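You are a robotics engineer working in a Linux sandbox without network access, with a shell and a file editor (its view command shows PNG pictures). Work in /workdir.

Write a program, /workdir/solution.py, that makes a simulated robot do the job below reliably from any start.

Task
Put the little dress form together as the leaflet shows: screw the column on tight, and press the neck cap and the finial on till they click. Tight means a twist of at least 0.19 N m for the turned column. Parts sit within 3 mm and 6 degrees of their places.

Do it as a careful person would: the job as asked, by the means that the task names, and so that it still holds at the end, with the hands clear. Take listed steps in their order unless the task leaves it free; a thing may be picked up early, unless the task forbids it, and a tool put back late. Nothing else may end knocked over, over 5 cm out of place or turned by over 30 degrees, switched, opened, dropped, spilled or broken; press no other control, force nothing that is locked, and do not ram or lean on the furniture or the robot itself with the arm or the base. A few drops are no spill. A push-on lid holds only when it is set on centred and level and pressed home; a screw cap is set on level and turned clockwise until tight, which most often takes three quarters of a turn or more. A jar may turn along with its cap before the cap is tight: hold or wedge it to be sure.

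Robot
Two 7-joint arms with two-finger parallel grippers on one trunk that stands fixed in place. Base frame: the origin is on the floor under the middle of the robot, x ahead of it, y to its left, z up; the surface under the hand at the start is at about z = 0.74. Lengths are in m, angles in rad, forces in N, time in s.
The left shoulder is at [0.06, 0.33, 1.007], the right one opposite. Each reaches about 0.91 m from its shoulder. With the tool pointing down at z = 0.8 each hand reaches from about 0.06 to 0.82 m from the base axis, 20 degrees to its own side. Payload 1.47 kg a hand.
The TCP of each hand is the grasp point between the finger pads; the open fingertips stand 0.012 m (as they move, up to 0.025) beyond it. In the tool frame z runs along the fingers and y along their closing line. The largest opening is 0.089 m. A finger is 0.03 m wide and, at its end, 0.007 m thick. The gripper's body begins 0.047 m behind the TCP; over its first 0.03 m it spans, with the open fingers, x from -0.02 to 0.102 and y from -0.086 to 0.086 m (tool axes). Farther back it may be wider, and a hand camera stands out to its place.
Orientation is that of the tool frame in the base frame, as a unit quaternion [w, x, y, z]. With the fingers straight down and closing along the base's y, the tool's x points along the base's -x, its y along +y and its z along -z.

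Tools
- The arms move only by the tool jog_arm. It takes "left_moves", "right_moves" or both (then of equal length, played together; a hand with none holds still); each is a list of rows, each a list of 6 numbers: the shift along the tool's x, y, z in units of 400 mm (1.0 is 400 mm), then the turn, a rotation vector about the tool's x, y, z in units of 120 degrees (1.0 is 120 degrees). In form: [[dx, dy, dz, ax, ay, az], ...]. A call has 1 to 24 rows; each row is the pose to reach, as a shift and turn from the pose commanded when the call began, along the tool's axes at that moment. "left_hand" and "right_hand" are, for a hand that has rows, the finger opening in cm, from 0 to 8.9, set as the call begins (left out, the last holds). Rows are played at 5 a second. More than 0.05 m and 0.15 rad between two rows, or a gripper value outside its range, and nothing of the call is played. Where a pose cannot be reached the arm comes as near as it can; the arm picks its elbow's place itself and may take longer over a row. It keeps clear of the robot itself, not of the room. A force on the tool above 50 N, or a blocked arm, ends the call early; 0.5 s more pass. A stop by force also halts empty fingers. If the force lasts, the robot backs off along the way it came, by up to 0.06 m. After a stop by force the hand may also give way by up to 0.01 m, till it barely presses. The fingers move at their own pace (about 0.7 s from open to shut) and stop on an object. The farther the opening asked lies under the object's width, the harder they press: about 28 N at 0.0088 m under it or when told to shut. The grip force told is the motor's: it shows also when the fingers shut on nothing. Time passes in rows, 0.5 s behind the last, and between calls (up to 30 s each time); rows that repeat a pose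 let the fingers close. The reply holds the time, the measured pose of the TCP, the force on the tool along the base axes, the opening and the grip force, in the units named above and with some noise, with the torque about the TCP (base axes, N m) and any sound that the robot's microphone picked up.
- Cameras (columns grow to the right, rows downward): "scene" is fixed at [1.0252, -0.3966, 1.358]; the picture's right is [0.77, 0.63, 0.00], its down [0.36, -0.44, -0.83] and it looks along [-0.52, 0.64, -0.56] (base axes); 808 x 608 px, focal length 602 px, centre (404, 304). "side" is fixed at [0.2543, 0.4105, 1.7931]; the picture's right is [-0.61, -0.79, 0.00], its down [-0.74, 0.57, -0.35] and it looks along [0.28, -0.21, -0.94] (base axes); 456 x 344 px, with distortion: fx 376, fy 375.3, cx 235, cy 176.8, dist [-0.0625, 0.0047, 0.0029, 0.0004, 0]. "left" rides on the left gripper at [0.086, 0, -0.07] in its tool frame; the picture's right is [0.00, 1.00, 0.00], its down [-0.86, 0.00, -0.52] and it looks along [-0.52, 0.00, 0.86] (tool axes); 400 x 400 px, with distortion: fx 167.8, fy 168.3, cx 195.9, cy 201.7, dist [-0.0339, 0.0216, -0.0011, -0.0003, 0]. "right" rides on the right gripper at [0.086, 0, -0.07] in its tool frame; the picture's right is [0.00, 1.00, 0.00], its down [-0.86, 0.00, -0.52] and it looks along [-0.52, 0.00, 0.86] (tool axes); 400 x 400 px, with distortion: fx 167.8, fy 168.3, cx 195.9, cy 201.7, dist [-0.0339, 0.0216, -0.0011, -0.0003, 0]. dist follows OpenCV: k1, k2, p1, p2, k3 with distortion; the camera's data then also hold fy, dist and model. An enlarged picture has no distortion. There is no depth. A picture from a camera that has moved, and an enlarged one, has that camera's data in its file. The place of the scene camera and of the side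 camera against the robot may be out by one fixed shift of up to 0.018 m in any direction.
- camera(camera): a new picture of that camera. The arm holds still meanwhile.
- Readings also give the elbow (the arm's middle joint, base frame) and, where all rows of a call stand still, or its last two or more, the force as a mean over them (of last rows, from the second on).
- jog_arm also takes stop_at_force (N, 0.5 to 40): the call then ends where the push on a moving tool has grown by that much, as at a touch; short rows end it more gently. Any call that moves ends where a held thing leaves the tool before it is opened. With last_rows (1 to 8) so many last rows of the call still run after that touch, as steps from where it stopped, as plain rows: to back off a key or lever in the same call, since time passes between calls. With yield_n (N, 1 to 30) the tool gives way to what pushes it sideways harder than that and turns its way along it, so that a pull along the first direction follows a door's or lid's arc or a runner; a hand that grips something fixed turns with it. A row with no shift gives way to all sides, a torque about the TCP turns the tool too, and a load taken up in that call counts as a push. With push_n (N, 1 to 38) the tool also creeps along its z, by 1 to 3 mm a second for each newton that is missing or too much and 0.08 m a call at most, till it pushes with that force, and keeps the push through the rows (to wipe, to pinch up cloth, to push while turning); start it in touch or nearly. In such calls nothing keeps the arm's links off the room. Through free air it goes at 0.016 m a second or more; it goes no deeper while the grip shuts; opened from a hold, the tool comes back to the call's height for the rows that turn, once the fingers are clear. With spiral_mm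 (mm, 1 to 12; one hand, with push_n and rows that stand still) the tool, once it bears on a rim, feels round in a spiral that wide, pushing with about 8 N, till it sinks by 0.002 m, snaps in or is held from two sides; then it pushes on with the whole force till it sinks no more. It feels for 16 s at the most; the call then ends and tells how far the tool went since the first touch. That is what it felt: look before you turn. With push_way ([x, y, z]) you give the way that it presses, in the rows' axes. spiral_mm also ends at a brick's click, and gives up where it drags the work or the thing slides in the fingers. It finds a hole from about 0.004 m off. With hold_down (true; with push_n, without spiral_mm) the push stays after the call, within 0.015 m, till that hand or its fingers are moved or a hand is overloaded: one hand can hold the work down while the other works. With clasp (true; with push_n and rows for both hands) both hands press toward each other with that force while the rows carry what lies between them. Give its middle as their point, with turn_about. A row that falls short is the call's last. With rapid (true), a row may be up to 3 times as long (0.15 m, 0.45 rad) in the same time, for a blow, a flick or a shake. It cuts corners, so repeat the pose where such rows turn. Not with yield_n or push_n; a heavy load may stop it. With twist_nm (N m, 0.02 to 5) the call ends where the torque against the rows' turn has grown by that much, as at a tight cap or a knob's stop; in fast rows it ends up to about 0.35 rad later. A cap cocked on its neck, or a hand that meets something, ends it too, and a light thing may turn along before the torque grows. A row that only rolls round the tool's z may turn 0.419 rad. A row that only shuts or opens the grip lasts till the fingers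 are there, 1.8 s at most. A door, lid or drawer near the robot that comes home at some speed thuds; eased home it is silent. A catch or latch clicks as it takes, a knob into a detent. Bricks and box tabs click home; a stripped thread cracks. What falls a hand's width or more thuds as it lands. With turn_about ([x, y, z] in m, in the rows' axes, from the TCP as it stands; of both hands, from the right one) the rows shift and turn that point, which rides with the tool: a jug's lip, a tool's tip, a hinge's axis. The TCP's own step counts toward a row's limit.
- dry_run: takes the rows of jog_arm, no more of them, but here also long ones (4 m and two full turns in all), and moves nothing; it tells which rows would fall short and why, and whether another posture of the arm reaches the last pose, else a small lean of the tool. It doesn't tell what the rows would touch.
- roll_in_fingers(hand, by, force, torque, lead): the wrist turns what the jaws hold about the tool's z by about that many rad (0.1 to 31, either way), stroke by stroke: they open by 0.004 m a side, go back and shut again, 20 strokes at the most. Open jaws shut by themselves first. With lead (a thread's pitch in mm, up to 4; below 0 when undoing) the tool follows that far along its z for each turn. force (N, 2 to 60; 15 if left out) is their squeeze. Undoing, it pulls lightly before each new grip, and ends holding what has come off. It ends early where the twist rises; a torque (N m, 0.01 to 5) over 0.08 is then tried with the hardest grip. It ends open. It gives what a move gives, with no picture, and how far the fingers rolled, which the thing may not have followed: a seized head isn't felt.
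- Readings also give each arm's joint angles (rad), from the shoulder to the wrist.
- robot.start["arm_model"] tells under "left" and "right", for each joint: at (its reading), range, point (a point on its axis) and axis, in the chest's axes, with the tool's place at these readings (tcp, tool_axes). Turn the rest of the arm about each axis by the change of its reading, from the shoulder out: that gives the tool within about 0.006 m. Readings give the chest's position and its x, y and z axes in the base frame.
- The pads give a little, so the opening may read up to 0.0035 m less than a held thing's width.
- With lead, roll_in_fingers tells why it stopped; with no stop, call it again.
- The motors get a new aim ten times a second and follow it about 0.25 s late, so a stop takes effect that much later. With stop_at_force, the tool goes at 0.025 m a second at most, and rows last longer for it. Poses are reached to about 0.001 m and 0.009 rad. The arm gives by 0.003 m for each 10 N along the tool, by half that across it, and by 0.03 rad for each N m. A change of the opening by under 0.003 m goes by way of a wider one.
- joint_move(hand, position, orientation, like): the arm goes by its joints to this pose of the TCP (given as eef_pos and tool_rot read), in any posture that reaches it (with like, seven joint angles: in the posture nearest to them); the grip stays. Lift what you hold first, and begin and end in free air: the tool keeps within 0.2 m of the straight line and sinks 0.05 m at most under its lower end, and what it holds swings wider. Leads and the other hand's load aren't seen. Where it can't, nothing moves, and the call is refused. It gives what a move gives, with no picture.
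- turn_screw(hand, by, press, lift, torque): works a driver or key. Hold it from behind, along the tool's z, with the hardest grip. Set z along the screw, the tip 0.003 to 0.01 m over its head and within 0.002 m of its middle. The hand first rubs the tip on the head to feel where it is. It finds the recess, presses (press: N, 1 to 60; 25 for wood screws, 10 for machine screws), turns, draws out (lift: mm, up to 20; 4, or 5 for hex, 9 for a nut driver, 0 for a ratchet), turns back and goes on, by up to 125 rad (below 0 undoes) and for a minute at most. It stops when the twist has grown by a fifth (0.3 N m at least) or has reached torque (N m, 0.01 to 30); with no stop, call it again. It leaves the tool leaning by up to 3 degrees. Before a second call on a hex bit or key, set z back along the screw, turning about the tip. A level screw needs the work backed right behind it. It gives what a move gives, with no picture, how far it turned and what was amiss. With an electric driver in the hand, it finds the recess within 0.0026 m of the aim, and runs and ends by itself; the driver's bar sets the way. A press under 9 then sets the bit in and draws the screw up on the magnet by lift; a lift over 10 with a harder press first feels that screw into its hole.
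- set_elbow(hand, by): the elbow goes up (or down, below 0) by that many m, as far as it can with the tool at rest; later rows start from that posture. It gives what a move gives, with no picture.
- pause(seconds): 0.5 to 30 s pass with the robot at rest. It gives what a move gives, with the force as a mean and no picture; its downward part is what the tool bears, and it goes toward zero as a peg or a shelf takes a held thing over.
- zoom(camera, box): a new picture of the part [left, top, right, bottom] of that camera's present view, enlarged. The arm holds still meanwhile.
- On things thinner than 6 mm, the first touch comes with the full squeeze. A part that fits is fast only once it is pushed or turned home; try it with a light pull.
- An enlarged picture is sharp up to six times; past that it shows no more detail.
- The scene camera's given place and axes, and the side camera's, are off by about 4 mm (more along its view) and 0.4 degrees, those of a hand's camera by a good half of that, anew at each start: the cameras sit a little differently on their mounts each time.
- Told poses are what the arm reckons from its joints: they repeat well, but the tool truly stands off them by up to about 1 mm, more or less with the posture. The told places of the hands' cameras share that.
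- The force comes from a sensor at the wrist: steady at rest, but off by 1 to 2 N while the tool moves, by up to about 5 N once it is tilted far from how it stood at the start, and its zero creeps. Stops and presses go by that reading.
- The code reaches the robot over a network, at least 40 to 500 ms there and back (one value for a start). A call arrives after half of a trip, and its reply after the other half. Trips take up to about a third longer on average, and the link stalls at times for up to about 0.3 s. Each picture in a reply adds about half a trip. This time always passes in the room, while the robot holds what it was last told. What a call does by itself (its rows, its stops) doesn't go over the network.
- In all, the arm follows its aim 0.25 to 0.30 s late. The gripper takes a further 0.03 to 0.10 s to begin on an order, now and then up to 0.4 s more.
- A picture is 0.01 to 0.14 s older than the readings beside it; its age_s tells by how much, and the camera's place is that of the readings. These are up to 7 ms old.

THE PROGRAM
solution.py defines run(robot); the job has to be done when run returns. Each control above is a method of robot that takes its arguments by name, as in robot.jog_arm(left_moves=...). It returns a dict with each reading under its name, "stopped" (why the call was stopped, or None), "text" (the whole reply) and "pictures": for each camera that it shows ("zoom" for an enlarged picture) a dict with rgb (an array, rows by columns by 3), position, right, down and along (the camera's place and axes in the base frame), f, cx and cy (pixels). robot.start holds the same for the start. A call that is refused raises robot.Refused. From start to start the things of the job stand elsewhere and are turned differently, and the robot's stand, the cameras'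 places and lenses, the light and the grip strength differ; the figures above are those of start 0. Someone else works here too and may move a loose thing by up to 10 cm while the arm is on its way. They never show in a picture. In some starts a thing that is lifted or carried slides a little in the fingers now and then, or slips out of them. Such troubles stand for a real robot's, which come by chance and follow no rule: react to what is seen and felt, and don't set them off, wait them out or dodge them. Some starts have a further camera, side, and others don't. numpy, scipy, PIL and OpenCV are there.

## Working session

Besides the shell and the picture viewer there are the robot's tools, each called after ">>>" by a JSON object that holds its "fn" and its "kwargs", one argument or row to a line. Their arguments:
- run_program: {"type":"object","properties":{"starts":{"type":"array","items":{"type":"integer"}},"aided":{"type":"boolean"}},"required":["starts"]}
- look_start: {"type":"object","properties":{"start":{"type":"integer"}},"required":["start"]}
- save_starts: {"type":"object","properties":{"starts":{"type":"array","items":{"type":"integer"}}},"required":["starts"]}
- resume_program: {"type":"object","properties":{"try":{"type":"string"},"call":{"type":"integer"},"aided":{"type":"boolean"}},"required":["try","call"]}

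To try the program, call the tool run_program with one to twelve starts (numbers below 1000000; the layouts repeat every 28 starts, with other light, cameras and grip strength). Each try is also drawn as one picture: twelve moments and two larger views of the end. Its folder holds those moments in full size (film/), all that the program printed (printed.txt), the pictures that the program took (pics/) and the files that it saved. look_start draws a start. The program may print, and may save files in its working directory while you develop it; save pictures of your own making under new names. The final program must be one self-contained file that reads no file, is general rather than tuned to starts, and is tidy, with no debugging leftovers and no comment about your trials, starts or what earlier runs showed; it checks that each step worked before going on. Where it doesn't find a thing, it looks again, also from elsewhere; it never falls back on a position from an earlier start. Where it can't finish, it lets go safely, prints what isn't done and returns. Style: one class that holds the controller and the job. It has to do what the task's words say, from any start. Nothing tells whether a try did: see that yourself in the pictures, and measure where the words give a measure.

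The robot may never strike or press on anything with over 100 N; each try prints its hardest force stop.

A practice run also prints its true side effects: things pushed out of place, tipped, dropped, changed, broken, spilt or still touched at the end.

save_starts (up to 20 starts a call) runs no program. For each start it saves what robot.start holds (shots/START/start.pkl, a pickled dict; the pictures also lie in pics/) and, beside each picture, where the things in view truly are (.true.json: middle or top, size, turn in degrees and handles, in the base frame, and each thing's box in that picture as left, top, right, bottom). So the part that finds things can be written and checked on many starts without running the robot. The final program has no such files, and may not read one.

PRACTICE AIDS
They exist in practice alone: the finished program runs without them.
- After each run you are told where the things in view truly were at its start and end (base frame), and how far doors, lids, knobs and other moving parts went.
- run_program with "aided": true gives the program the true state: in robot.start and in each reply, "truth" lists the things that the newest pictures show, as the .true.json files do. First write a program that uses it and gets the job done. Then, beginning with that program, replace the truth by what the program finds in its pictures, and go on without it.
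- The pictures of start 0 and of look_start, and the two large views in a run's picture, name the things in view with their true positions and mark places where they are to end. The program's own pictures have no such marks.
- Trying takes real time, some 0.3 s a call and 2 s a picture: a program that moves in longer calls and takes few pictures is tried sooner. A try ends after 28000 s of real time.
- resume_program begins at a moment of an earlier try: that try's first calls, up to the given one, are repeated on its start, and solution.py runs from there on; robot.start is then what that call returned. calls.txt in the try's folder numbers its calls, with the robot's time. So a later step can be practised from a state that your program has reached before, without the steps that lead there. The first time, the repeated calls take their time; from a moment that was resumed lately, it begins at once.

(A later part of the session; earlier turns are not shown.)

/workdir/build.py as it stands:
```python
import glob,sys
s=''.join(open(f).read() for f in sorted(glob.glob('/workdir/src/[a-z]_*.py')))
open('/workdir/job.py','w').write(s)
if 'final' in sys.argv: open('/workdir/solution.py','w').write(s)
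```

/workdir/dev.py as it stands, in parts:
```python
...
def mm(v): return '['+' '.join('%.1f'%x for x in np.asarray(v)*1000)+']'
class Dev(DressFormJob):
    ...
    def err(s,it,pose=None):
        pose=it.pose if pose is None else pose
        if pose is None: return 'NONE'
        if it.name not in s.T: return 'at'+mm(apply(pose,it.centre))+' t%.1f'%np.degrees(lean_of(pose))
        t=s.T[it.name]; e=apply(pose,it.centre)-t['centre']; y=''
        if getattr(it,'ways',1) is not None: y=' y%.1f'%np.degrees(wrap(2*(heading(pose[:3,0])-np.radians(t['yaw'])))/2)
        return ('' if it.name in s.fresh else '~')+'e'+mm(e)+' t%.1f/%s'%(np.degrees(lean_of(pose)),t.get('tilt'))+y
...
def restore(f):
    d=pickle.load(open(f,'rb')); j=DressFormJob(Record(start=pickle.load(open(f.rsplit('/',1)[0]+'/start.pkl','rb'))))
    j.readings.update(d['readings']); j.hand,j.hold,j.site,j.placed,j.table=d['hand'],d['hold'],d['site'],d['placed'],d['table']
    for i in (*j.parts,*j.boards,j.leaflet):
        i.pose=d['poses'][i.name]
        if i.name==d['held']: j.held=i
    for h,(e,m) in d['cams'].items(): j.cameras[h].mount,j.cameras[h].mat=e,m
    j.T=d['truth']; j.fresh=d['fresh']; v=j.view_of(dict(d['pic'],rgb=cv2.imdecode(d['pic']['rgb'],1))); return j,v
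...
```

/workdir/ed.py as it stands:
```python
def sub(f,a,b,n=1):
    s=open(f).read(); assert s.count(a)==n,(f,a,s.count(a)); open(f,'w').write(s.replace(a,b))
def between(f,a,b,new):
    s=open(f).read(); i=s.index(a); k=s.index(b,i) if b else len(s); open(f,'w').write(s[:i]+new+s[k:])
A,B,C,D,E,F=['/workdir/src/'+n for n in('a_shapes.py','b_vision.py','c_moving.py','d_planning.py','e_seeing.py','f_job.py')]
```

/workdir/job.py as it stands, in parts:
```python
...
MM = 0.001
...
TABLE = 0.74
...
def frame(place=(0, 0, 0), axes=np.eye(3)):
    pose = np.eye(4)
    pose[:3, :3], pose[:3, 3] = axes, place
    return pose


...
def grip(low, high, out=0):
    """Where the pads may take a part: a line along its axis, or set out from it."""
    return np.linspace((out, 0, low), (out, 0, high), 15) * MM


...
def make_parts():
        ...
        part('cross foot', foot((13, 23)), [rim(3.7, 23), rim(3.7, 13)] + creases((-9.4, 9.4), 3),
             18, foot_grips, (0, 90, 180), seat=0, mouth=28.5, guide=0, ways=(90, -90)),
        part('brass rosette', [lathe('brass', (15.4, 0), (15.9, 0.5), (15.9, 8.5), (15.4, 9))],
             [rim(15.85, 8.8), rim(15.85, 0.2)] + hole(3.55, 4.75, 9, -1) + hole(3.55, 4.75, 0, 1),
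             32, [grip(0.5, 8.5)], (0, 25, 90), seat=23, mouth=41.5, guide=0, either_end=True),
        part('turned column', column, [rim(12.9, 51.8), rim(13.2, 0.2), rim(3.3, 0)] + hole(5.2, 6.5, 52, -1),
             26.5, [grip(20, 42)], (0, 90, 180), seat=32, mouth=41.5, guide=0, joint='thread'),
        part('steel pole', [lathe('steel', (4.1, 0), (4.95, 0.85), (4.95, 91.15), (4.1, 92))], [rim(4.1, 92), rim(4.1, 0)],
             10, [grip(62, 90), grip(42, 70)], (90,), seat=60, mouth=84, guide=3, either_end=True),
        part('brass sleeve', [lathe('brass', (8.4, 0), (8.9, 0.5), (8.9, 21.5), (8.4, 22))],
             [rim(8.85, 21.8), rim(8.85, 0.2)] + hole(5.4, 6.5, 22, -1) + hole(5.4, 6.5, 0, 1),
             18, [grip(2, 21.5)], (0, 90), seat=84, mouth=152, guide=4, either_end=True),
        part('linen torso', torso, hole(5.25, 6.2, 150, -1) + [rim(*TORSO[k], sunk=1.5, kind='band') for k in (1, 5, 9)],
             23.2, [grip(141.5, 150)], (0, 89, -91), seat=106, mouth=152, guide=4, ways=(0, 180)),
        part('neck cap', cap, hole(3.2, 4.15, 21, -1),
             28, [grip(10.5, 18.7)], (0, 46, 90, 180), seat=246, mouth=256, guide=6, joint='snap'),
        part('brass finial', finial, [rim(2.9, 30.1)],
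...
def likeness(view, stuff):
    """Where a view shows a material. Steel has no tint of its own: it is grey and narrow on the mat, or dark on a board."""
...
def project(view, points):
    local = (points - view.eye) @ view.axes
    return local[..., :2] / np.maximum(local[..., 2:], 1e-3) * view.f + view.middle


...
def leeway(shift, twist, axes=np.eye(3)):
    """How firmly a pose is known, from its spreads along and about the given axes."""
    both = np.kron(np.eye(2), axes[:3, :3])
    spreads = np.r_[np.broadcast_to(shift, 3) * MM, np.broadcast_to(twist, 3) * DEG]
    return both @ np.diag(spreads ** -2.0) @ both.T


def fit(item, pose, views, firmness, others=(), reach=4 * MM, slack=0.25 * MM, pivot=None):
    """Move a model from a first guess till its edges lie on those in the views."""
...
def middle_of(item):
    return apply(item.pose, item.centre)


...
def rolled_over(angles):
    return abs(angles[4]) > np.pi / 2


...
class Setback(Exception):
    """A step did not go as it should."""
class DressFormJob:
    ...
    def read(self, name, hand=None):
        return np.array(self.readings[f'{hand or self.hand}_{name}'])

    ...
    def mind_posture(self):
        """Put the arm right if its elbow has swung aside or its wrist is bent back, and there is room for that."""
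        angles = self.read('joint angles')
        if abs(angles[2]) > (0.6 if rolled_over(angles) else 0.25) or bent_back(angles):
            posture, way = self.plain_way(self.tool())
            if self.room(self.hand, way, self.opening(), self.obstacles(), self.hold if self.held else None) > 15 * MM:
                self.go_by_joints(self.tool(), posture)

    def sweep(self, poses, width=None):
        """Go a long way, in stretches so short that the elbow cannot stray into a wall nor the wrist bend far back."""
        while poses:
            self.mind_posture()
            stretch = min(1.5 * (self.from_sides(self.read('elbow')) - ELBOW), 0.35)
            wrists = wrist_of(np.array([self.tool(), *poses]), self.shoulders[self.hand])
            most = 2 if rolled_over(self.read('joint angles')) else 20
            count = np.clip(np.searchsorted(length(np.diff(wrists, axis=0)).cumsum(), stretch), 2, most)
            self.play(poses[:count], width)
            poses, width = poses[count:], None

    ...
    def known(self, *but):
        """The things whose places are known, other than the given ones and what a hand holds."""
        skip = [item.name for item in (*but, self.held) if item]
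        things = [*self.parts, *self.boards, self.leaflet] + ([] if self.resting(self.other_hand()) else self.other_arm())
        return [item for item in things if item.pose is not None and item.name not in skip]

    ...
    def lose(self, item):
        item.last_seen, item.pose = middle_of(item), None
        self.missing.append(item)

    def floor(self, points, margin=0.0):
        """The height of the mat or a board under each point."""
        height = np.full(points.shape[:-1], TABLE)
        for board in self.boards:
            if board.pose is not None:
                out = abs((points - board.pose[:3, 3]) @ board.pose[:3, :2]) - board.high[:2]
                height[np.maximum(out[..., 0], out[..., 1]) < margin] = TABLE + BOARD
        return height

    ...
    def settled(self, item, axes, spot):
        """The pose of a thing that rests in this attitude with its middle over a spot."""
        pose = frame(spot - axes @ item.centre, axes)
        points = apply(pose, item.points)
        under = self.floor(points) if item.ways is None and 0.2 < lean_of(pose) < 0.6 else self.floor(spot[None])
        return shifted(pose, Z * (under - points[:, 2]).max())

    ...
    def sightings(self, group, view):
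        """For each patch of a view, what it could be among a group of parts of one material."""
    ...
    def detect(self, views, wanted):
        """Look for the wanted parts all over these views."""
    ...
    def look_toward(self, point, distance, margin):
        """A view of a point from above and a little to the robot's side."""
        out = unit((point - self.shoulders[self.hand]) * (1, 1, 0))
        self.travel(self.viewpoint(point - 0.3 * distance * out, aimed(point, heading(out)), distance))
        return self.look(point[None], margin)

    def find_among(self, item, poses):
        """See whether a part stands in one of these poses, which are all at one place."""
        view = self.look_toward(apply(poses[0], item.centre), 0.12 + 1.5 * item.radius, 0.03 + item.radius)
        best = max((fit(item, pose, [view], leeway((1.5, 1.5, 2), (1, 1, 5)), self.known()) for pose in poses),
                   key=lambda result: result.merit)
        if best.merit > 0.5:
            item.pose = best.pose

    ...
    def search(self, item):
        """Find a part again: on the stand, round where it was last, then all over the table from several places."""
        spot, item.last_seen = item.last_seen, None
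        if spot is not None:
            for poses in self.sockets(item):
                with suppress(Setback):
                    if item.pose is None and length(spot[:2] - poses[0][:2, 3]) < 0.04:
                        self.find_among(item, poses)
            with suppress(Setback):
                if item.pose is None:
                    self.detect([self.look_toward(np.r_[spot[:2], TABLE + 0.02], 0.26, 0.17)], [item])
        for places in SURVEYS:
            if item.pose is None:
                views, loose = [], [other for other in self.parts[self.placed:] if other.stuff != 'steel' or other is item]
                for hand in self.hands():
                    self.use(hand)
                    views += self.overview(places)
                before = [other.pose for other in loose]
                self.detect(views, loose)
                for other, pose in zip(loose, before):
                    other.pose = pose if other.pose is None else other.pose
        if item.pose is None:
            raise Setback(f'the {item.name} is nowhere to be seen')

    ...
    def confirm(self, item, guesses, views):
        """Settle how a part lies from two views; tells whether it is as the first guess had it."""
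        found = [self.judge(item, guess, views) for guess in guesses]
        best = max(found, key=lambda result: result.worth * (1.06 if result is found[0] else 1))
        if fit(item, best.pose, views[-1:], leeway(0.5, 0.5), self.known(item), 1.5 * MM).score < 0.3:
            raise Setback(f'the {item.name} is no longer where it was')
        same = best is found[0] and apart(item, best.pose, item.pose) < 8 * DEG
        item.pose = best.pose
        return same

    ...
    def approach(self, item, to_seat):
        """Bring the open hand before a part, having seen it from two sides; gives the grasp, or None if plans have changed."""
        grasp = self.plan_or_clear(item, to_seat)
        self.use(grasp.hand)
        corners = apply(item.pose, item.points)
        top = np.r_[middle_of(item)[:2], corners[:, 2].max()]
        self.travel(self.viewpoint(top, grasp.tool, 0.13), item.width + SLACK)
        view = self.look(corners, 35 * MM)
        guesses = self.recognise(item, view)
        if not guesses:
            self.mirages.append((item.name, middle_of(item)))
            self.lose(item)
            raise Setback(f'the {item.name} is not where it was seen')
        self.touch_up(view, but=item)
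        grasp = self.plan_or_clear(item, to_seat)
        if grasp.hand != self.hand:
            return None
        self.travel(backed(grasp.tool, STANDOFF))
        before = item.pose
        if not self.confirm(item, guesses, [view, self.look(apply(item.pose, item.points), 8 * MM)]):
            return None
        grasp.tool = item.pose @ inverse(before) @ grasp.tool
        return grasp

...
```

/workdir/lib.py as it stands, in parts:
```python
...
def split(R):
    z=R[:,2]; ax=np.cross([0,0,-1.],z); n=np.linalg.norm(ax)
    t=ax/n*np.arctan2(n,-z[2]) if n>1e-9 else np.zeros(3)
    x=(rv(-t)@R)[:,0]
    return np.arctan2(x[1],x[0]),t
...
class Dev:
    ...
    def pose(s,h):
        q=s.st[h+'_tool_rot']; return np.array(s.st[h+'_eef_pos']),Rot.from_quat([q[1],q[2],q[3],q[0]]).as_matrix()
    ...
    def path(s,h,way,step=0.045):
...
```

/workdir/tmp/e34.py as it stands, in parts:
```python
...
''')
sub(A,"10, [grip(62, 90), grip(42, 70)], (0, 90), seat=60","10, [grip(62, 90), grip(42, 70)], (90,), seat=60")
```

```bash
cd /workdir; for s in 9 0; do echo == $s; grep -nE "DROP|SETBACK|END|wrist|bent|found|site|plan" runs/026_start$s/log.txt | cut -c1-220 | head -40; done; for s in 5 38; do echo == $s; grep -nE "DROP|SETBACK|END|wrist|bent|found" runs/026_start$s/log.txt | cut -c1-260; done
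```

```text
== 9
23:39 t53 site [ 0.488 -0.108] 30 []
24:39 t53 plan stufoo right seat c1.2 tilt0 roll-10 tip [-30.0 0.0 6.0] cpu0
27:46 t96 plan stufoo right seat c1.0 tilt0 roll-10 tip [-30.0 0.0 6.0] cpu0
32:68 t125 plan crofoo right seat c1.1 tilt0 roll7 tip [-30.0 0.0 6.0] cpu0
35:73 t132 plan crofoo right seat c1.1 tilt0 roll7 tip [-30.0 0.0 6.0] cpu0
44:99 t168 plan braros right seat c2.9 tilt0 roll-10 tip [0.0 0.0 3.5] cpu2
46:103 t176 plan braros right seat c3.0 tilt0 roll14 tip [0.0 0.0 3.5] cpu1
55:128 t213 plan turcol left seat c0.8 tilt0 roll2 tip [0.0 0.0 20.0] cpu1
57:136 t229 plan turcol left seat c0.5 tilt0 roll1 tip [0.0 0.0 20.0] cpu0
61:154 t255 DROP turned column at [ 0.48  -0.019  0.816]
64:156 t258 SETBACK the turned column slipped out of the fingers ['play', 'jog', 'send', 'mind_load']
75:241 t356   found NONE
77:241 t356 SETBACK the turned column is nowhere to be seen ['assemble', 'advance', 'search']
88:323 t468   found NONE
90:323 t468 SETBACK the turned column is nowhere to be seen ['assemble', 'advance', 'search']
101:405 t585   found e[407.9 -167.3 708.1] t5.6/90
102:405 t585 plan turcol left seat c1.2 tilt6 roll27 tip [0.0 0.0 30.0] cpu2
105:409 t613 SETBACK what was taken for the turned column is the neck cap ['advance', 'carry', 'approach', 'recognise']
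106:413 t620 plan turcol right seat c1.4 tilt0 roll39 tip [0.0 0.0 30.0] cpu3
108:420 t637 SETBACK what was taken for the turned column is the neck cap ['advance', 'carry', 'approach', 'recognise']
109:424 t644 plan turcol right seat c1.3 tilt0 roll-27 tip [0.0 0.0 28.5] cpu3
111:427 t652 SETBACK what was taken for the turned column is the neck cap ['advance', 'carry', 'approach', 'recognise']
112:431 t658 plan turcol right seat c1.2 tilt0 roll40 tip [0.0 0.0 32.0] cpu2
114:434 t665 SETBACK what was taken for the turned column is the neck cap ['advance', 'carry', 'approach', 'recognise']
115:438 t672 plan turcol right seat c1.3 tilt0 roll36 tip [0.0 0.0 30.0] cpu3
117:441 t678 SETBACK what was taken for the turned column is the neck cap ['advance', 'carry', 'approach', 'recognise']
118:445 t685 plan turcol right seat c1.2 tilt0 roll-30 tip [0.0 0.0 32.0] cpu2
120:448 t691 SETBACK what was taken for the turned column is the neck cap ['advance', 'carry', 'approach', 'recognise']
122:454 t704 END placed 3 cpu175 pics 65 wall0.18 j3 0.61
== 0
23:39 t54 site [0.64  0.124] 60 []
24:39 t54 plan stufoo left seat c1.3 tilt0 roll72 tip [-30.0 0.0 6.0] cpu0
26:43 t90 plan stufoo left seat c1.4 tilt0 roll72 tip [-30.0 0.0 6.0] cpu0
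31:67 t122 plan crofoo left seat c1.1 tilt0 roll83 tip [-30.0 -0.0 6.0] cpu0
34:72 t129 plan crofoo left seat c1.1 tilt0 roll83 tip [-30.0 0.0 6.0] cpu0
43:98 t165 plan braros left seat c3.4 tilt7 roll41 tip [-10.2 0.0 6.0] cpu2
45:101 t172 plan braros left seat c3.4 tilt7 roll41 tip [-10.2 0.0 6.0] cpu1
54:129 t213 plan turcol left seat c0.5 tilt0 roll-0 tip [0.0 0.0 20.0] cpu1
56:132 t219 plan turcol left seat c0.5 tilt0 roll-1 tip [0.0 0.0 20.0] cpu0
112:259 t456 plan stepol left seat c0.7 tilt0 roll1 tip [0.0 0.0 41.0] cpu2
114:266 t477 plan stepol left seat c0.5 tilt2 roll-4 tip [0.0 0.0 61.0] cpu1
119:282 t498 DROP steel pole at [0.552 0.146 0.824]
122:284 t500 SETBACK the steel pole slipped out of the fingers ['play', 'jog', 'send', 'mind_load']
134:366 t598   found NONE
136:366 t598 SETBACK the steel pole is nowhere to be seen ['assemble', 'advance', 'search']
148:445 t714   found NONE
150:445 t714 SETBACK the steel pole is nowhere to be seen ['assemble', 'advance', 'search']
162:524 t831   found NONE
164:524 t831 SETBACK the steel pole is nowhere to be seen ['assemble', 'advance', 'search']
176:603 t941   found NONE
178:603 t941 SETBACK the steel pole is nowhere to be seen ['assemble', 'advance', 'search']
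190:682 t1055   found NONE
192:682 t1055 SETBACK the steel pole is nowhere to be seen ['assemble', 'advance', 'search']
204:761 t1170   found NONE
206:761 t1170 SETBACK the steel pole is nowhere to be seen ['assemble', 'advance', 'search']
218:840 t1282   found NONE
220:840 t1282 SETBACK the steel pole is nowhere to be seen ['assemble', 'advance', 'search']
222:846 t1315 END placed 4 cpu330 pics 107 wall0.23 j3 0.61
== 5
61:152 t238 SETBACK the brass rosette slipped out of the fingers ['play', 'jog', 'send', 'mind_load']
63:159 t247   found e[1.4 0.1 3.4] t11.1/0
81:202 t309 DROP turned column at [0.466 0.313 0.8  ]
83:204 t311 SETBACK the turned column slipped out of the fingers ['play', 'jog', 'send', 'mind_load']
85:211 t321   found e[-0.8 1.1 0.1] t0.0/0
100:246 t373   wrist jog_arm left [ 1.46  0.92 -2.35] [ 1.57  0.87 -2.59] z0.79
143:330 t545   wrist jog_arm left [ 1.63  0.82 -2.62] [ 1.56  0.87 -2.59] z0.79
186:440 t712 DROP neck cap at [ 0.74  -0.187  0.872]
189:442 t714 SETBACK the neck cap slipped out of the fingers ['play', 'jog', 'send', 'mind_load']
191:449 t724   found e[1.1 -0.8 -0.2] t90.0/91
216:514 t823 END placed 9 cpu107 pics 77 wall0.24 j3 0.56
== 38
51:119 t220 SETBACK the brass rosette slipped out of the fingers ['play', 'jog', 'send', 'mind_load']
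53:126 t231   found e[1.7 0.5 0.3] t0.0/0
70:160 t287   wrist jog_arm right [-0.03  0.73  0.34] [-2.53  0.62  2.87] z0.83
72:171 t302 DROP turned column at [0.474 0.077 0.762]
74:179 t314   wrist jog_arm right [-2.15  0.17  2.14] [-1.5   0.04  1.27] z0.94
136:301 t587 SETBACK the steel pole slipped out of the fingers ['play', 'jog', 'send', 'mind_load']
138:308 t597   found e[3.8 -1.4 -7.0] t90.0/99
144:328 t641 DROP steel pole at [0.533 0.068 0.873]
147:330 t643 SETBACK the steel pole slipped out of the fingers ['play', 'jog', 'send', 'mind_load']
151:360 t681   found e[0.2 1.4 -0.0] t90.0/90
156:365 t705   wrist jog_arm right [-0.01  0.81 -0.44] [ 0.28 -0.62 -1.49] z0.82
160:379 t729   wrist jog_arm right [-0.97 -0.66  0.48] [-2.74 -1.5   1.74] z0.93
161:380 t729   bent [ 0.48  1.   -0.49  0.7  -2.74 -1.5   1.74] want [ 0.34  0.28  0.    1.8  -0.    1.06 -1.23] room30 swing0.32 called 1
164:384 t732   bent [ 0.51  0.99 -0.49  0.84 -2.73 -1.39  1.72] want [ 0.34  0.33  0.    1.85  0.    0.97 -1.23] room30 swing0.30 called 1
165:386 t735   bent [ 0.46  1.03 -0.52  0.61 -2.7  -1.57  1.76] want [ 0.33  0.27  0.    1.78  0.    1.1  -1.23] room30 swing0.33 called 1
169:388 t737 SETBACK the right hand did not get there: out of reach ['carry', 'put_on', 'move', 'play']
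170:389 t737   bent [ 0.47  1.1  -0.56  0.46 -2.68 -1.65  1.8 ] want [ 0.37  0.27 -0.    1.76 -0.04  1.12 -1.18] room30 swing0.35 called 1
172:391 t739   bent [ 0.48  1.08 -0.56  0.51 -2.69 -1.63  1.81] want [ 0.37  0.27  0.    1.76 -0.04  1.12 -1.16] room30 swing0.34 called 1
173:393 t741   bent [ 0.51  0.87 -0.62  0.92 -2.71 -1.47  1.86] want [ 0.26  0.2  -0.    1.85 -0.04  1.11 -1.03] room30 swing0.31 called 1
174:395 t743   bent [ 0.46  0.81 -0.7   1.07 -2.68 -1.42  1.95] want [ 0.14  0.15  0.    1.91 -0.03  1.09 -0.9 ] room30 swing0.30 called 1
175:397 t745   bent [ 0.39  0.79 -0.76  1.14 -2.65 -1.4   2.02] want [ 0.02  0.13  0.    1.94 -0.02  1.09 -0.79] room30 swing0.30 called 1
176:399 t747   bent [ 0.3   0.81 -0.83  1.14 -2.6  -1.42  2.12] want [-0.1   0.13 -0.    1.94 -0.03  1.09 -0.66] room30 swing0.30 called 1
177:401 t749   bent [ 0.18  0.86 -0.88  1.09 -2.54 -1.46  2.22] want [-0.22  0.15  0.    1.91 -0.02  1.11 -0.55] room30 swing0.30 called 1
178:403 t751   bent [ 0.01  0.96 -0.92  0.92 -2.46 -1.55  2.37] want [-0.33  0.2  -0.    1.84 -0.02  1.14 -0.42] room30 swing0.32 called 1
179:405 t752   bent [-0.09  1.01 -0.94  0.82 -2.42 -1.6   2.44] want [-0.39  0.23  0.    1.8  -0.02  1.14 -0.36] room24 swing0.33 called 1
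183:419 t780   wrist joint_move right [-2.42 -1.5   2.43] [-0.03  1.06 -0.34] z0.91
184:422 t784   found e[1.6 -1.5 -0.1] t90.0/90
197:450 t830   wrist jog_arm right [ 0.1   0.29 -0.15] [ 0.48 -0.73 -0.79] z0.94
205:461 t850   wrist jog_arm right [-0.16 -0.82  0.03] [-0.51  0.38  0.29] z1.24
253:589 t1066 END placed 9 cpu116 pics 83 wall0.17 j3 1.42
```

View /workdir/runs/026_start0/film.png

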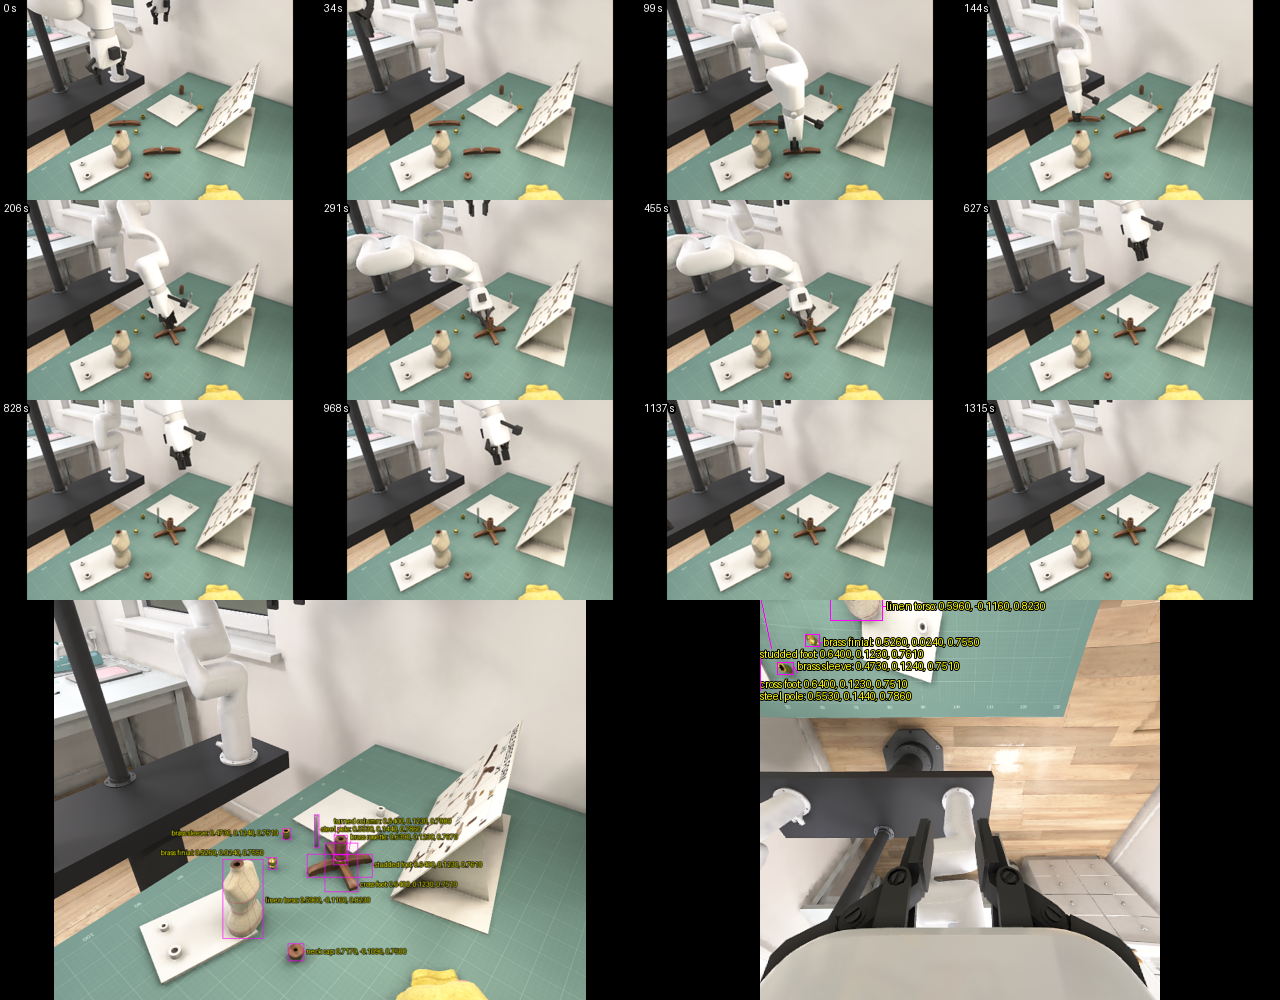

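```bash
cd /workdir && python - <<'EOF'
from ed import *
sub(A,"10, [grip(62, 90), grip(42, 70)], (90,), seat=60","10, [grip(62, 90), grip(42, 70)], (0, 90), seat=60")
EOF
python build.py; export OMP_NUM_THREADS=1 OPENBLAS_NUM_THREADS=1
cat > tmp/pole_up.py <<'EOF'
import sys; sys.path.insert(0,'/workdir')
from dev import *
import glob
for f in sys.argv[1:]:
    j,v=restore(f); p=j.parts[4]; t=time.time()
    res=[(round(r.worth,2),round(r.score,2),round(r.guess.overlap,2),j.err(p,r.pose)) for patch in j.sightings([p],v) for _,r in patch if r.worth>0.2]
    j.detect([v],[p]); print(f.split('/')[-2][:3],f.split('/')[-1],j.err(p),'%.0fs'%(time.time()-t),sorted(res,reverse=True)[:3])
EOF
ls runs/026_start0/s2[89]* runs/026_start0/s3[0-6]*; ls runs/026_start38/s3*toward* runs/026_start38/s3*overview* runs/026_start38/s42*
```

```text
runs/026_start0/s281_find_stand.pkl
runs/026_start0/s291_look_toward.pkl
runs/026_start0/s297_overview.pkl
runs/026_start0/s304_overview.pkl
runs/026_start0/s312_overview.pkl
runs/026_start0/s319_overview.pkl
runs/026_start0/s326_overview.pkl
runs/026_start0/s334_overview.pkl
runs/026_start0/s341_overview.pkl
runs/026_start0/s351_overview.pkl
runs/026_start0/s359_overview.pkl
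runs/026_start0/s366_overview.pkl
runs/026_start38/s308_look_toward.pkl
runs/026_start38/s337_look_toward.pkl
runs/026_start38/s344_overview.pkl
runs/026_start38/s353_overview.pkl
runs/026_start38/s360_overview.pkl
runs/026_start38/s422_look_toward.pkl
runs/026_start38/s425_approach.pkl
runs/026_start38/s429_approach.pkl
```

```bash
cd /workdir && export OMP_NUM_THREADS=1 OPENBLAS_NUM_THREADS=1; python tmp/pole_up.py runs/026_start0/s291* runs/026_start0/s297* runs/026_start0/s304* runs/026_start0/s312* runs/026_start0/s319* runs/026_start0/s334* runs/026_start38/s308* runs/026_start38/s337* runs/026_start38/s344* runs/026_start38/s353* runs/026_start38/s360* runs/026_start38/s422* 2>&1 | cut -c1-330; sed -n 130,186p runs/026_start38/log.txt | cut -c1-200 | grep -v bent
```

```text
026 s291_look_toward.pkl NONE 1s []
026 s297_overview.pkl NONE 1s [(np.float64(0.22), np.float64(0.27), np.float32(0.45), 'e[45.7 194.8 8.0] t0.0/0'), (np.float64(0.21), np.float64(0.27), np.float32(0.43), 'e[45.7 194.8 8.0] t0.0/0'), (np.float64(0.21), np.float64(0.27), np.float32(0.42), 'e[45.6 194.9 8.0] t0.0/0')]
026 s304_overview.pkl NONE 1s [(np.float64(0.23), np.float64(0.31), np.float32(0.43), 'e[30.6 -0.7 0.1] t0.0/0')]
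026 s312_overview.pkl NONE 1s [(np.float64(0.26), np.float64(0.34), np.float32(0.45), 'e[15.2 -286.9 7.8] t3.2/0')]
026 s319_overview.pkl NONE 1s []
026 s334_overview.pkl NONE 1s [(np.float64(0.25), np.float64(0.32), np.float32(0.45), 'e[-1.4 -407.6 8.0] t0.0/0')]
026 s308_look_toward.pkl e[3.7 -1.1 -7.0] t90.0/99 1s [(np.float64(0.42), np.float64(0.58), np.float32(0.58), 'e[3.7 -1.1 -7.0] t90.0/99'), (np.float64(0.36), np.float64(0.51), np.float32(0.56), 'e[2.7 1.5 1.1] t90.0/99')]
026 s337_look_toward.pkl NONE 0s []
026 s344_overview.pkl e[9.3 28.4 41.0] t0.1/90 2s [(np.float64(0.38), np.float64(0.51), np.float32(0.59), 'e[2.9 2.0 -0.0] t90.0/90'), (np.float64(0.38), np.float64(0.45), np.float32(0.55), 'e[9.3 28.4 41.0] t0.1/90')]
026 s353_overview.pkl NONE 2s []
026 s360_overview.pkl e[-22.8 -30.8 41.1] t2.1/90 2s [(np.float64(0.55), np.float64(0.67), np.float32(0.61), 'e[-22.8 -30.8 41.1] t2.1/90'), (np.float64(0.43), np.float64(0.58), np.float32(0.59), 'e[0.3 1.5 -0.1] t90.0/90'), (np.float64(0.39), np.float64(0.59), np.float32(0.48), 'e[-131.3 -525.6 -8.0] t90.0/90')]
026 s422_look_toward.pkl e[1.4 1.4 -0.1] t90.0/90 1s [(np.float64(0.5), np.float64(0.6), np.float32(0.76), 'e[1.4 1.4 -0.1] t90.0/90')]
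287 t563 plan stepol left seat c0.5 tilt0 roll3 tip [0.0 0.0 41.0] cpu1
289 t568   joints left [ 0.43  0.33 -0.26  1.83  0.1   1.   -0.03] [ 0.2   0.32 -0.01  1.83  0.    1.    0.04] like [ 0.2   0.32 -0.  ] elbow [0.19 0.28 1.27] [0.2  0.3  1.27] miss [-0.5 -0.4 0.1] dt1
291 t570   confirm True e[-0.1 0.2 -0.2] t0.0/0 sc0.78
299 t582   hold w10.0 f27 d [-0.2 -0.0 -0.1] r0.1 e[0.4 -0.1 0.3] t0.1/0 sc0.77
301 t587   ! jog_arm left {} stopped in row 8 (left hand): the held thing left the tool; the commanded pose is now the measured one F [ 0.3  0.4 -0.2]
301 t587 Setback: the steel pole slipped out of the fingers.
301 t587 SETBACK the steel pole slipped out of the fingers ['play', 'jog', 'send', 'mind_load']
305 t594 search steel pole
308 t597   found e[3.8 -1.4 -7.0] t90.0/99
308 t597 plan stepol left mat c6.7 tilt45 roll-81 tip [6.4 0.0 76.7] cpu11
311 t614   recognise stepol e[2.4 3.6 -7.1] t90.0/99 ['0.56/90', '0.55/90']
311 t614 plan stepol left seat c6.6 tilt30 roll-76 tip [3.4 0.0 72.2] cpu1
315 t621   confirm True e[2.2 4.0 -8.5] t89.9/99 sc0.43
325 t636   hold w10.0 f28 d [-3.6 0.2 -7.2] r10.4 e[1.3 3.4 -0.6] t100.5/99 sc0.71
328 t641 DROP steel pole at [0.533 0.068 0.873]
329 t642   ! jog_arm left {'left_hand': 1.5} heard: thud F [ 0.5  0.4 -0.6]
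330 t643 Setback: the steel pole slipped out of the fingers.
330 t643 SETBACK the steel pole slipped out of the fingers ['play', 'jog', 'send', 'mind_load']
334 t650 search steel pole
345 t665   joints left [ 0.46 -0.19 -0.27  1.96 -0.09  1.2   0.22] [ 0.16 -0.19  0.    1.96 -0.03  1.2   0.17] like [ 0.16 -0.19  0.  ] elbow [0.06 0.35 1.3 ] [0.06 0.33 1.3 ] miss [-0.2 0.1 0.2] dt3.
355 t680   joints right [ 0.35 -0.84  0.36  2.56 -0.28  0.98  1.02] [ 0.85 -0.76  0.    2.53 -0.64  1.13  1.31] like [ 0.86 -0.76 -0.  ] elbow [-0.12 -0.38  1.24] [-0.05 -0.45  1.26] miss [0.2 0.0 -0.
360 t681   found e[0.2 1.4 -0.0] t90.0/90
360 t681 plan stepol right seat c6.3 tilt60 roll24 tip [-9.2 0.0 51.9] cpu1
362 t698   joints right [ 0.92  0.29 -0.32  1.43  0.09  1.44 -0.5 ] [ 0.65  0.28 -0.    1.42 -0.    1.44 -0.44] like [ 0.65  0.27 -0.  ] elbow [ 0.15 -0.24  1.27] [ 0.16 -0.25  1.27] miss [0.1 -0.2 0.
364 t700   recognise stepol e[-1.3 5.5 -0.2] t90.0/90 ['0.61/90', '0.62/90']
364 t700 plan stepol right seat c6.4 tilt60 roll21 tip [-9.2 0.0 51.9] cpu1
365 t705   wrist jog_arm right [-0.01  0.81 -0.44] [ 0.28 -0.62 -1.49] z0.82
367 t706   confirm True e[-1.4 2.4 0.2] t90.0/90 sc0.35
376 t720   hold w10.0 f28 d [0.9 -0.5 -0.3] r0.2 e[-0.5 1.1 1.3] t89.9/90 sc0.76
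378 t725   joints right [-0.55  0.87  1.42  2.32  0.57 -0.45 -1.38] [ 0.37  0.41  0.03  2.22 -0.97 -0.66  0.48] like [0.4  0.41 0.  ] elbow [ 0.28 -0.41  1.19] [ 0.21 -0.27  1.25] miss [-0.5 -0.3 0.0]
379 t729   wrist jog_arm right [-0.97 -0.66  0.48] [-2.74 -1.5   1.74] z0.93
383 t732   foot True d [1.6 -1.1 0.2] e[-0.3 0.4 1.6] t0.2/0 y0.1 sc0.92
383 t732   guide turcol True d [0.2 0.1 -0.0] e[-0.2 0.5 1.8] t0.0/0 sc0.72
387 t736   ! jog_arm right {} right hand out of reach, approached as far as the arm can: row 1 (row 1: joint 6 at its end (1 is at the shoulder); short by 0.018 m and 0.087 rad) F [ 0.4 -0.7 -0.4]
388 t737   ! jog_arm right {} right hand out of reach, approached as far as the arm can: row 1 (row 1: joint 6 at its end (1 is at the shoulder); short by 0.01 m and 0.0 rad) F [ 0.2 -0.4 -0.6]
388 t737 Setback: the right hand did not get there: out of reach.
388 t737 SETBACK the right hand did not get there: out of reach ['carry', 'put_on', 'move', 'play']
390 t739   ! jog_arm right {} right hand out of reach, approached as far as the arm can: row 1 (row 1: joint 6 at its end (1 is at the shoulder); short by 0.002 m and 0.07 rad) F [ 0.4 -0.3 -0.2]
408 t757   hold w10.0 f28 d [0.2 0.2 0.0] r0.1 e[-0.4 1.6 1.0] t28.5/29 sc0.85
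418 t775 search steel pole
419 t780   joints right [-0.06  1.02 -0.92  0.91 -2.42 -1.5   2.43] [-0.42  0.27  0.04  1.85 -0.03  1.06 -0.34] like [-0.38  0.27  0.  ] elbow [ 0.32 -0.39  1.13] [ 0.18 -0.38  1.28] miss [-0.1 0.4 -0
419 t780   wrist joint_move right [-2.42 -1.5   2.43] [-0.03  1.06 -0.34] z0.91
422 t784   found e[1.6 -1.5 -0.1] t90.0/90
422 t784 plan stepol right seat c6.2 tilt30 roll19 tip [3.4 0.0 72.2] cpu1
425 t789   recognise stepol e[8.7 1.8 14.6] t70.7/90 ['0.74/90']
```

```bash
cd /workdir && export OMP_NUM_THREADS=1 OPENBLAS_NUM_THREADS=1; cat > tmp/pv.py <<'EOF'
import sys; sys.path.insert(0,'/workdir')
from dev import *
rows=[]
for f in sys.argv[1:]:
    j,v=restore(f); c=np.array(j.T['steel pole']['centre']); u=project(v,c).astype(int); L=likeness(v,'steel')
    h=100; pad=lambda a:cv2.copyMakeBorder(a,400,400,400,400,0)
    u=np.clip(u,-200,v.size+200)
    a=pad(v.rgb[...,::-1].copy())[u[1]+400-h:u[1]+400+h,u[0]+400-h:u[0]+400+h]; b=pad(np.uint8(np.dstack([np.clip(L,0,1)]*3)*255))[u[1]+400-h:u[1]+400+h,u[0]+400-h:u[0]+400+h]
    rows.append(cv2.resize(np.vstack([a,b]),None,fx=1.3,fy=1.3))
cv2.imwrite('tmp/pv.png',np.hstack(rows))
EOF
python tmp/pv.py runs/026_start0/s291* runs/026_start0/s297* runs/026_start0/s304* runs/026_start0/s312* runs/026_start0/s319* runs/026_start0/s326*
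```

```text
(no output)
```

View /workdir/tmp/pv.png

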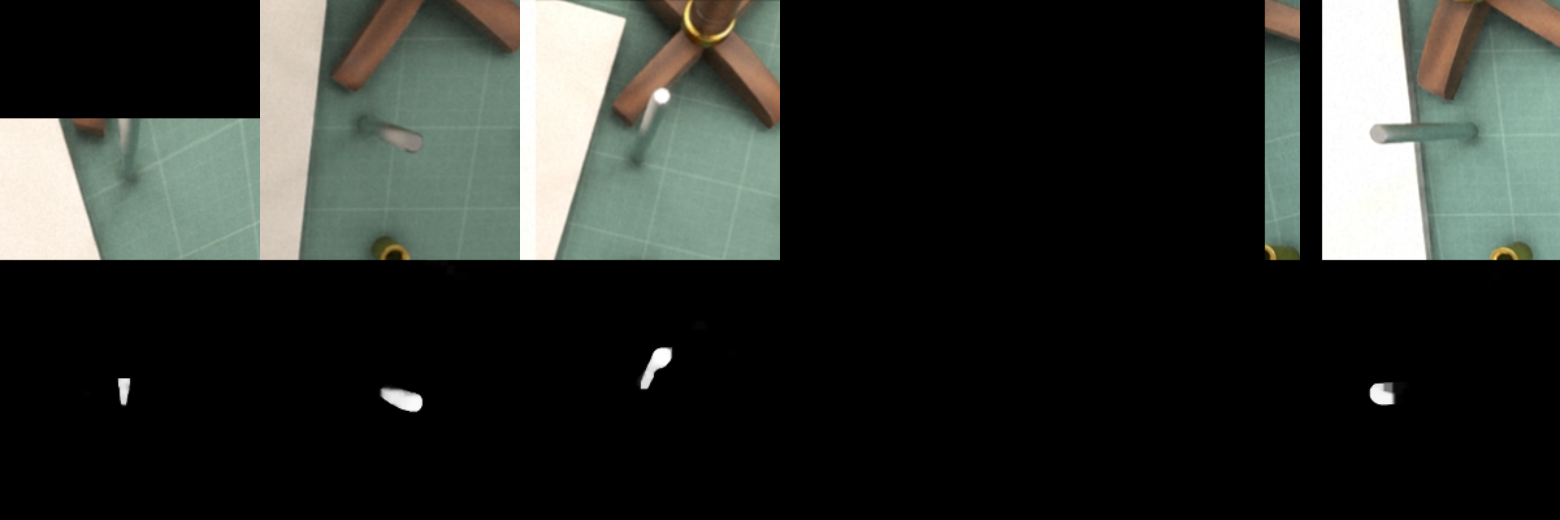

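```bash
cd /workdir && python - <<'EOF'
from ed import *
sub(A,"10, [grip(62, 90), grip(42, 70)], (0, 90), seat=60","10, [grip(62, 90), grip(42, 70)], (90,), seat=60")
EOF
python build.py; export OMP_NUM_THREADS=1 OPENBLAS_NUM_THREADS=1
cat > tmp/pole_up2.py <<'EOF'
import sys; sys.path.insert(0,'/workdir')
from dev import *
for f in sys.argv[1:]:
    j,v=restore(f); p=j.parts[4]; c=np.array(j.T['steel pole']['centre']); c[2]=TABLE; out=[]
    for off in ((0,0),(3,2),(-4,3),(6,-5),(12,0),(0,25),(-30,-10)):
        r=fit(p,frame(c+np.r_[off,0]*MM),[v],leeway((1.5,1.5,2),(1,1,5)),j.known()); out.append('%.2f/%.2f %s'%(r.score,r.merit,mm(r.pose[:3,3]-c)))
    print(f.split('/')[-1],out)
EOF
python tmp/pole_up2.py runs/026_start0/s291* runs/026_start0/s297* runs/026_start0/s304* runs/026_start0/s326* runs/026_start0/s334*; grep -l "plan stepol .* mat" runs/*/log.txt
```

```text
s291_look_toward.pkl ['0.41/0.41 [0.8 1.2 0.0]', '0.43/0.43 [2.3 0.8 -0.1]', '0.39/0.39 [-4.3 2.7 -0.1]', '0.60/0.60 [7.6 -2.0 0.2]', '0.42/0.42 [14.0 1.3 0.6]', '0.36/0.37 [-0.6 28.2 -0.3]', '0.09/0.10 [-29.9 -9.7 -0.1]']
s297_overview.pkl ['0.51/0.59 [-0.5 1.9 -1.4]', '0.50/0.58 [-0.1 2.6 -0.1]', '0.51/0.58 [-0.7 2.5 -0.8]', '0.21/0.24 [7.0 -5.5 0.0]', '0.23/0.26 [9.6 0.9 -0.1]', '0.05/0.06 [0.2 24.8 -0.0]', '0.04/0.04 [-29.7 -10.0 -0.1]']
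s304_overview.pkl ['0.60/0.67 [0.2 2.5 -0.5]', '0.61/0.68 [1.1 2.5 -2.0]', '0.57/0.64 [-3.1 3.2 1.5]', '0.26/0.29 [6.3 -2.9 -0.1]', '0.41/0.46 [11.7 0.8 -0.2]', '0.33/0.37 [0.0 29.3 0.1]', '0.04/0.05 [-30.1 -10.3 -0.0]']
s326_overview.pkl ['0.78/0.86 [0.1 0.8 0.3]', '0.78/0.87 [0.1 1.5 -0.8]', '0.78/0.86 [-0.0 1.9 -1.5]', '0.31/0.34 [9.8 -4.5 0.6]', '0.34/0.38 [10.0 0.5 0.4]', '0.40/0.43 [-0.7 23.9 -0.6]', '0.10/0.11 [-30.1 -11.3 -1.0]']
s334_overview.pkl ['0.00/0.00 [0.0 0.0 0.0]', '0.00/0.00 [3.0 2.0 0.0]', '0.00/0.00 [-4.0 3.0 0.0]', '0.00/0.00 [6.0 -5.0 0.0]', '0.00/0.00 [12.0 0.0 0.0]', '0.00/0.00 [0.0 25.0 0.0]', '0.00/0.00 [-30.0 -10.0 0.0]']
runs/023_start0/log.txt
runs/023_start10/log.txt
runs/023_start13/log.txt
runs/023_start2/log.txt
runs/023_start7/log.txt
runs/023_start9/log.txt
runs/026_start38/log.txt
```

```bash
cd /workdir && sed -n '376,384p;403,420p' runs/026_start38/calls.txt | cut -c1-260; ls runs/026_start38 | grep -v "^s[0-9]"; grep -il "refus" runs/026_start38/*.txt
```

```text
376 719.7 s zoom
377 722.2 s jog_arm
378 725.4 s joint_move
379 729.0 s jog_arm
380 730.6 s jog_arm
381 732.4 s jog_arm
382 732.7 s zoom
383 734.9 s jog_arm
384 736.3 s jog_arm
403 768.9 s jog_arm
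404 771.5 s jog_arm
405 773.0 s jog_arm
406 774.8 s pause
407 780.1 s joint_move
408 781.7 s jog_arm
409 783.9 s jog_arm
410 784.1 s zoom
411 787.2 s jog_arm
412 789.2 s jog_arm
413 789.4 s zoom
414 792.3 s jog_arm
415 794.3 s jog_arm
416 795.6 s jog_arm
417 795.9 s zoom
418 799.0 s jog_arm
419 800.4 s jog_arm
420 800.6 s zoom
calls.txt
film
film.png
log.txt
pics
printed.txt
solution.py
start.pkl
```

```bash
cd /workdir && cat > tmp/e46.py <<'EOF'
import sys; sys.path.insert(0,'/workdir')
from ed import *
sub(C,'''            most = 2 if rolled_over(self.read('joint angles')) else 20
''','''            angles = self.read('joint angles')
            most = 2 if rolled_over(angles) or angles[5] < 0 else 20
''')
sub(E,'''                    self.detect([self.look_toward(np.r_[spot[:2], TABLE + 0.02], 0.26, 0.17)], [item])
''','''                    self.detect([self.look_toward(np.r_[spot[:2], TABLE + 0.02], 0.26, 0.17)], [item])
                if item.pose is None and item.stuff == 'steel':
                    offsets = product((0, -7, 7, -14, 14), repeat=2)
                    self.find_among(item, [self.settled(item, np.eye(3), spot + MM * np.r_[xy, 0]) for xy in offsets])
''')
sub(E,'''        """See whether a part stands in one of these poses, which are all at one place."""''','''        """See whether a part stands in one of these poses, which are all near the first."""''')
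sub(E,'''            raise Setback(f'the {item.name} is no longer where it was')
''','''            self.give_up_place(item)
''')
sub(E,'''    def floor(self, points''','''    def give_up_place(self, item):
        self.mirages.append((item.name, middle_of(item)))
        self.lose(item)
        raise Setback(f'the {item.name} is not where it was seen')

    def floor(self, points''')
sub(F,'''            self.mirages.append((item.name, middle_of(item)))
            self.lose(item)
            raise Setback(f'the {item.name} is not where it was seen')
''','''            self.give_up_place(item)
''')
EOF
python tmp/e46.py && python build.py && grep -l CRASH runs/0{2[0-9],19}*/printed.txt; awk 'length>120' job.py | wc -l;  awk 'length>128' job.py | wc -l; awk 'length>135' job.py | wc -l
python - <<'EOF'
import ast,re
s=open('/workdir/job.py').read(); t=ast.parse(s)
names=[n.name for n in ast.walk(t) if isinstance(n,ast.FunctionDef)]+[x.id for n in t.body if isinstance(n,ast.Assign) for x in ast.walk(n.targets[0]) if isinstance(x,ast.Name)]+[a.asname or a.name for n in t.body if isinstance(n,(ast.Import,ast.ImportFrom)) for a in n.names]
print([n for n in names if len(re.findall(r'\b'+n+r'\b',s))<2])
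for f in ast.walk(t):
    if isinstance(f,ast.FunctionDef):
        st={x.id for x in ast.walk(f) if isinstance(x,ast.Name) and isinstance(x.ctx,ast.Store)}|{a.arg for a in f.args.args}
        ld={x.id for x in ast.walk(f) if isinstance(x,ast.Name) and isinstance(x.ctx,ast.Load)}
        if st-ld-{'_'}: print(f.name,st-ld-{'_'})
EOF
```

```text
runs/023_start0/printed.txt
runs/023_start10/printed.txt
runs/023_start13/printed.txt
runs/023_start2/printed.txt
runs/023_start7/printed.txt
runs/023_start9/printed.txt
57
11
1
['__init__', 'on_table']
rest_of {'self'}
find_foot {'stand'}
```

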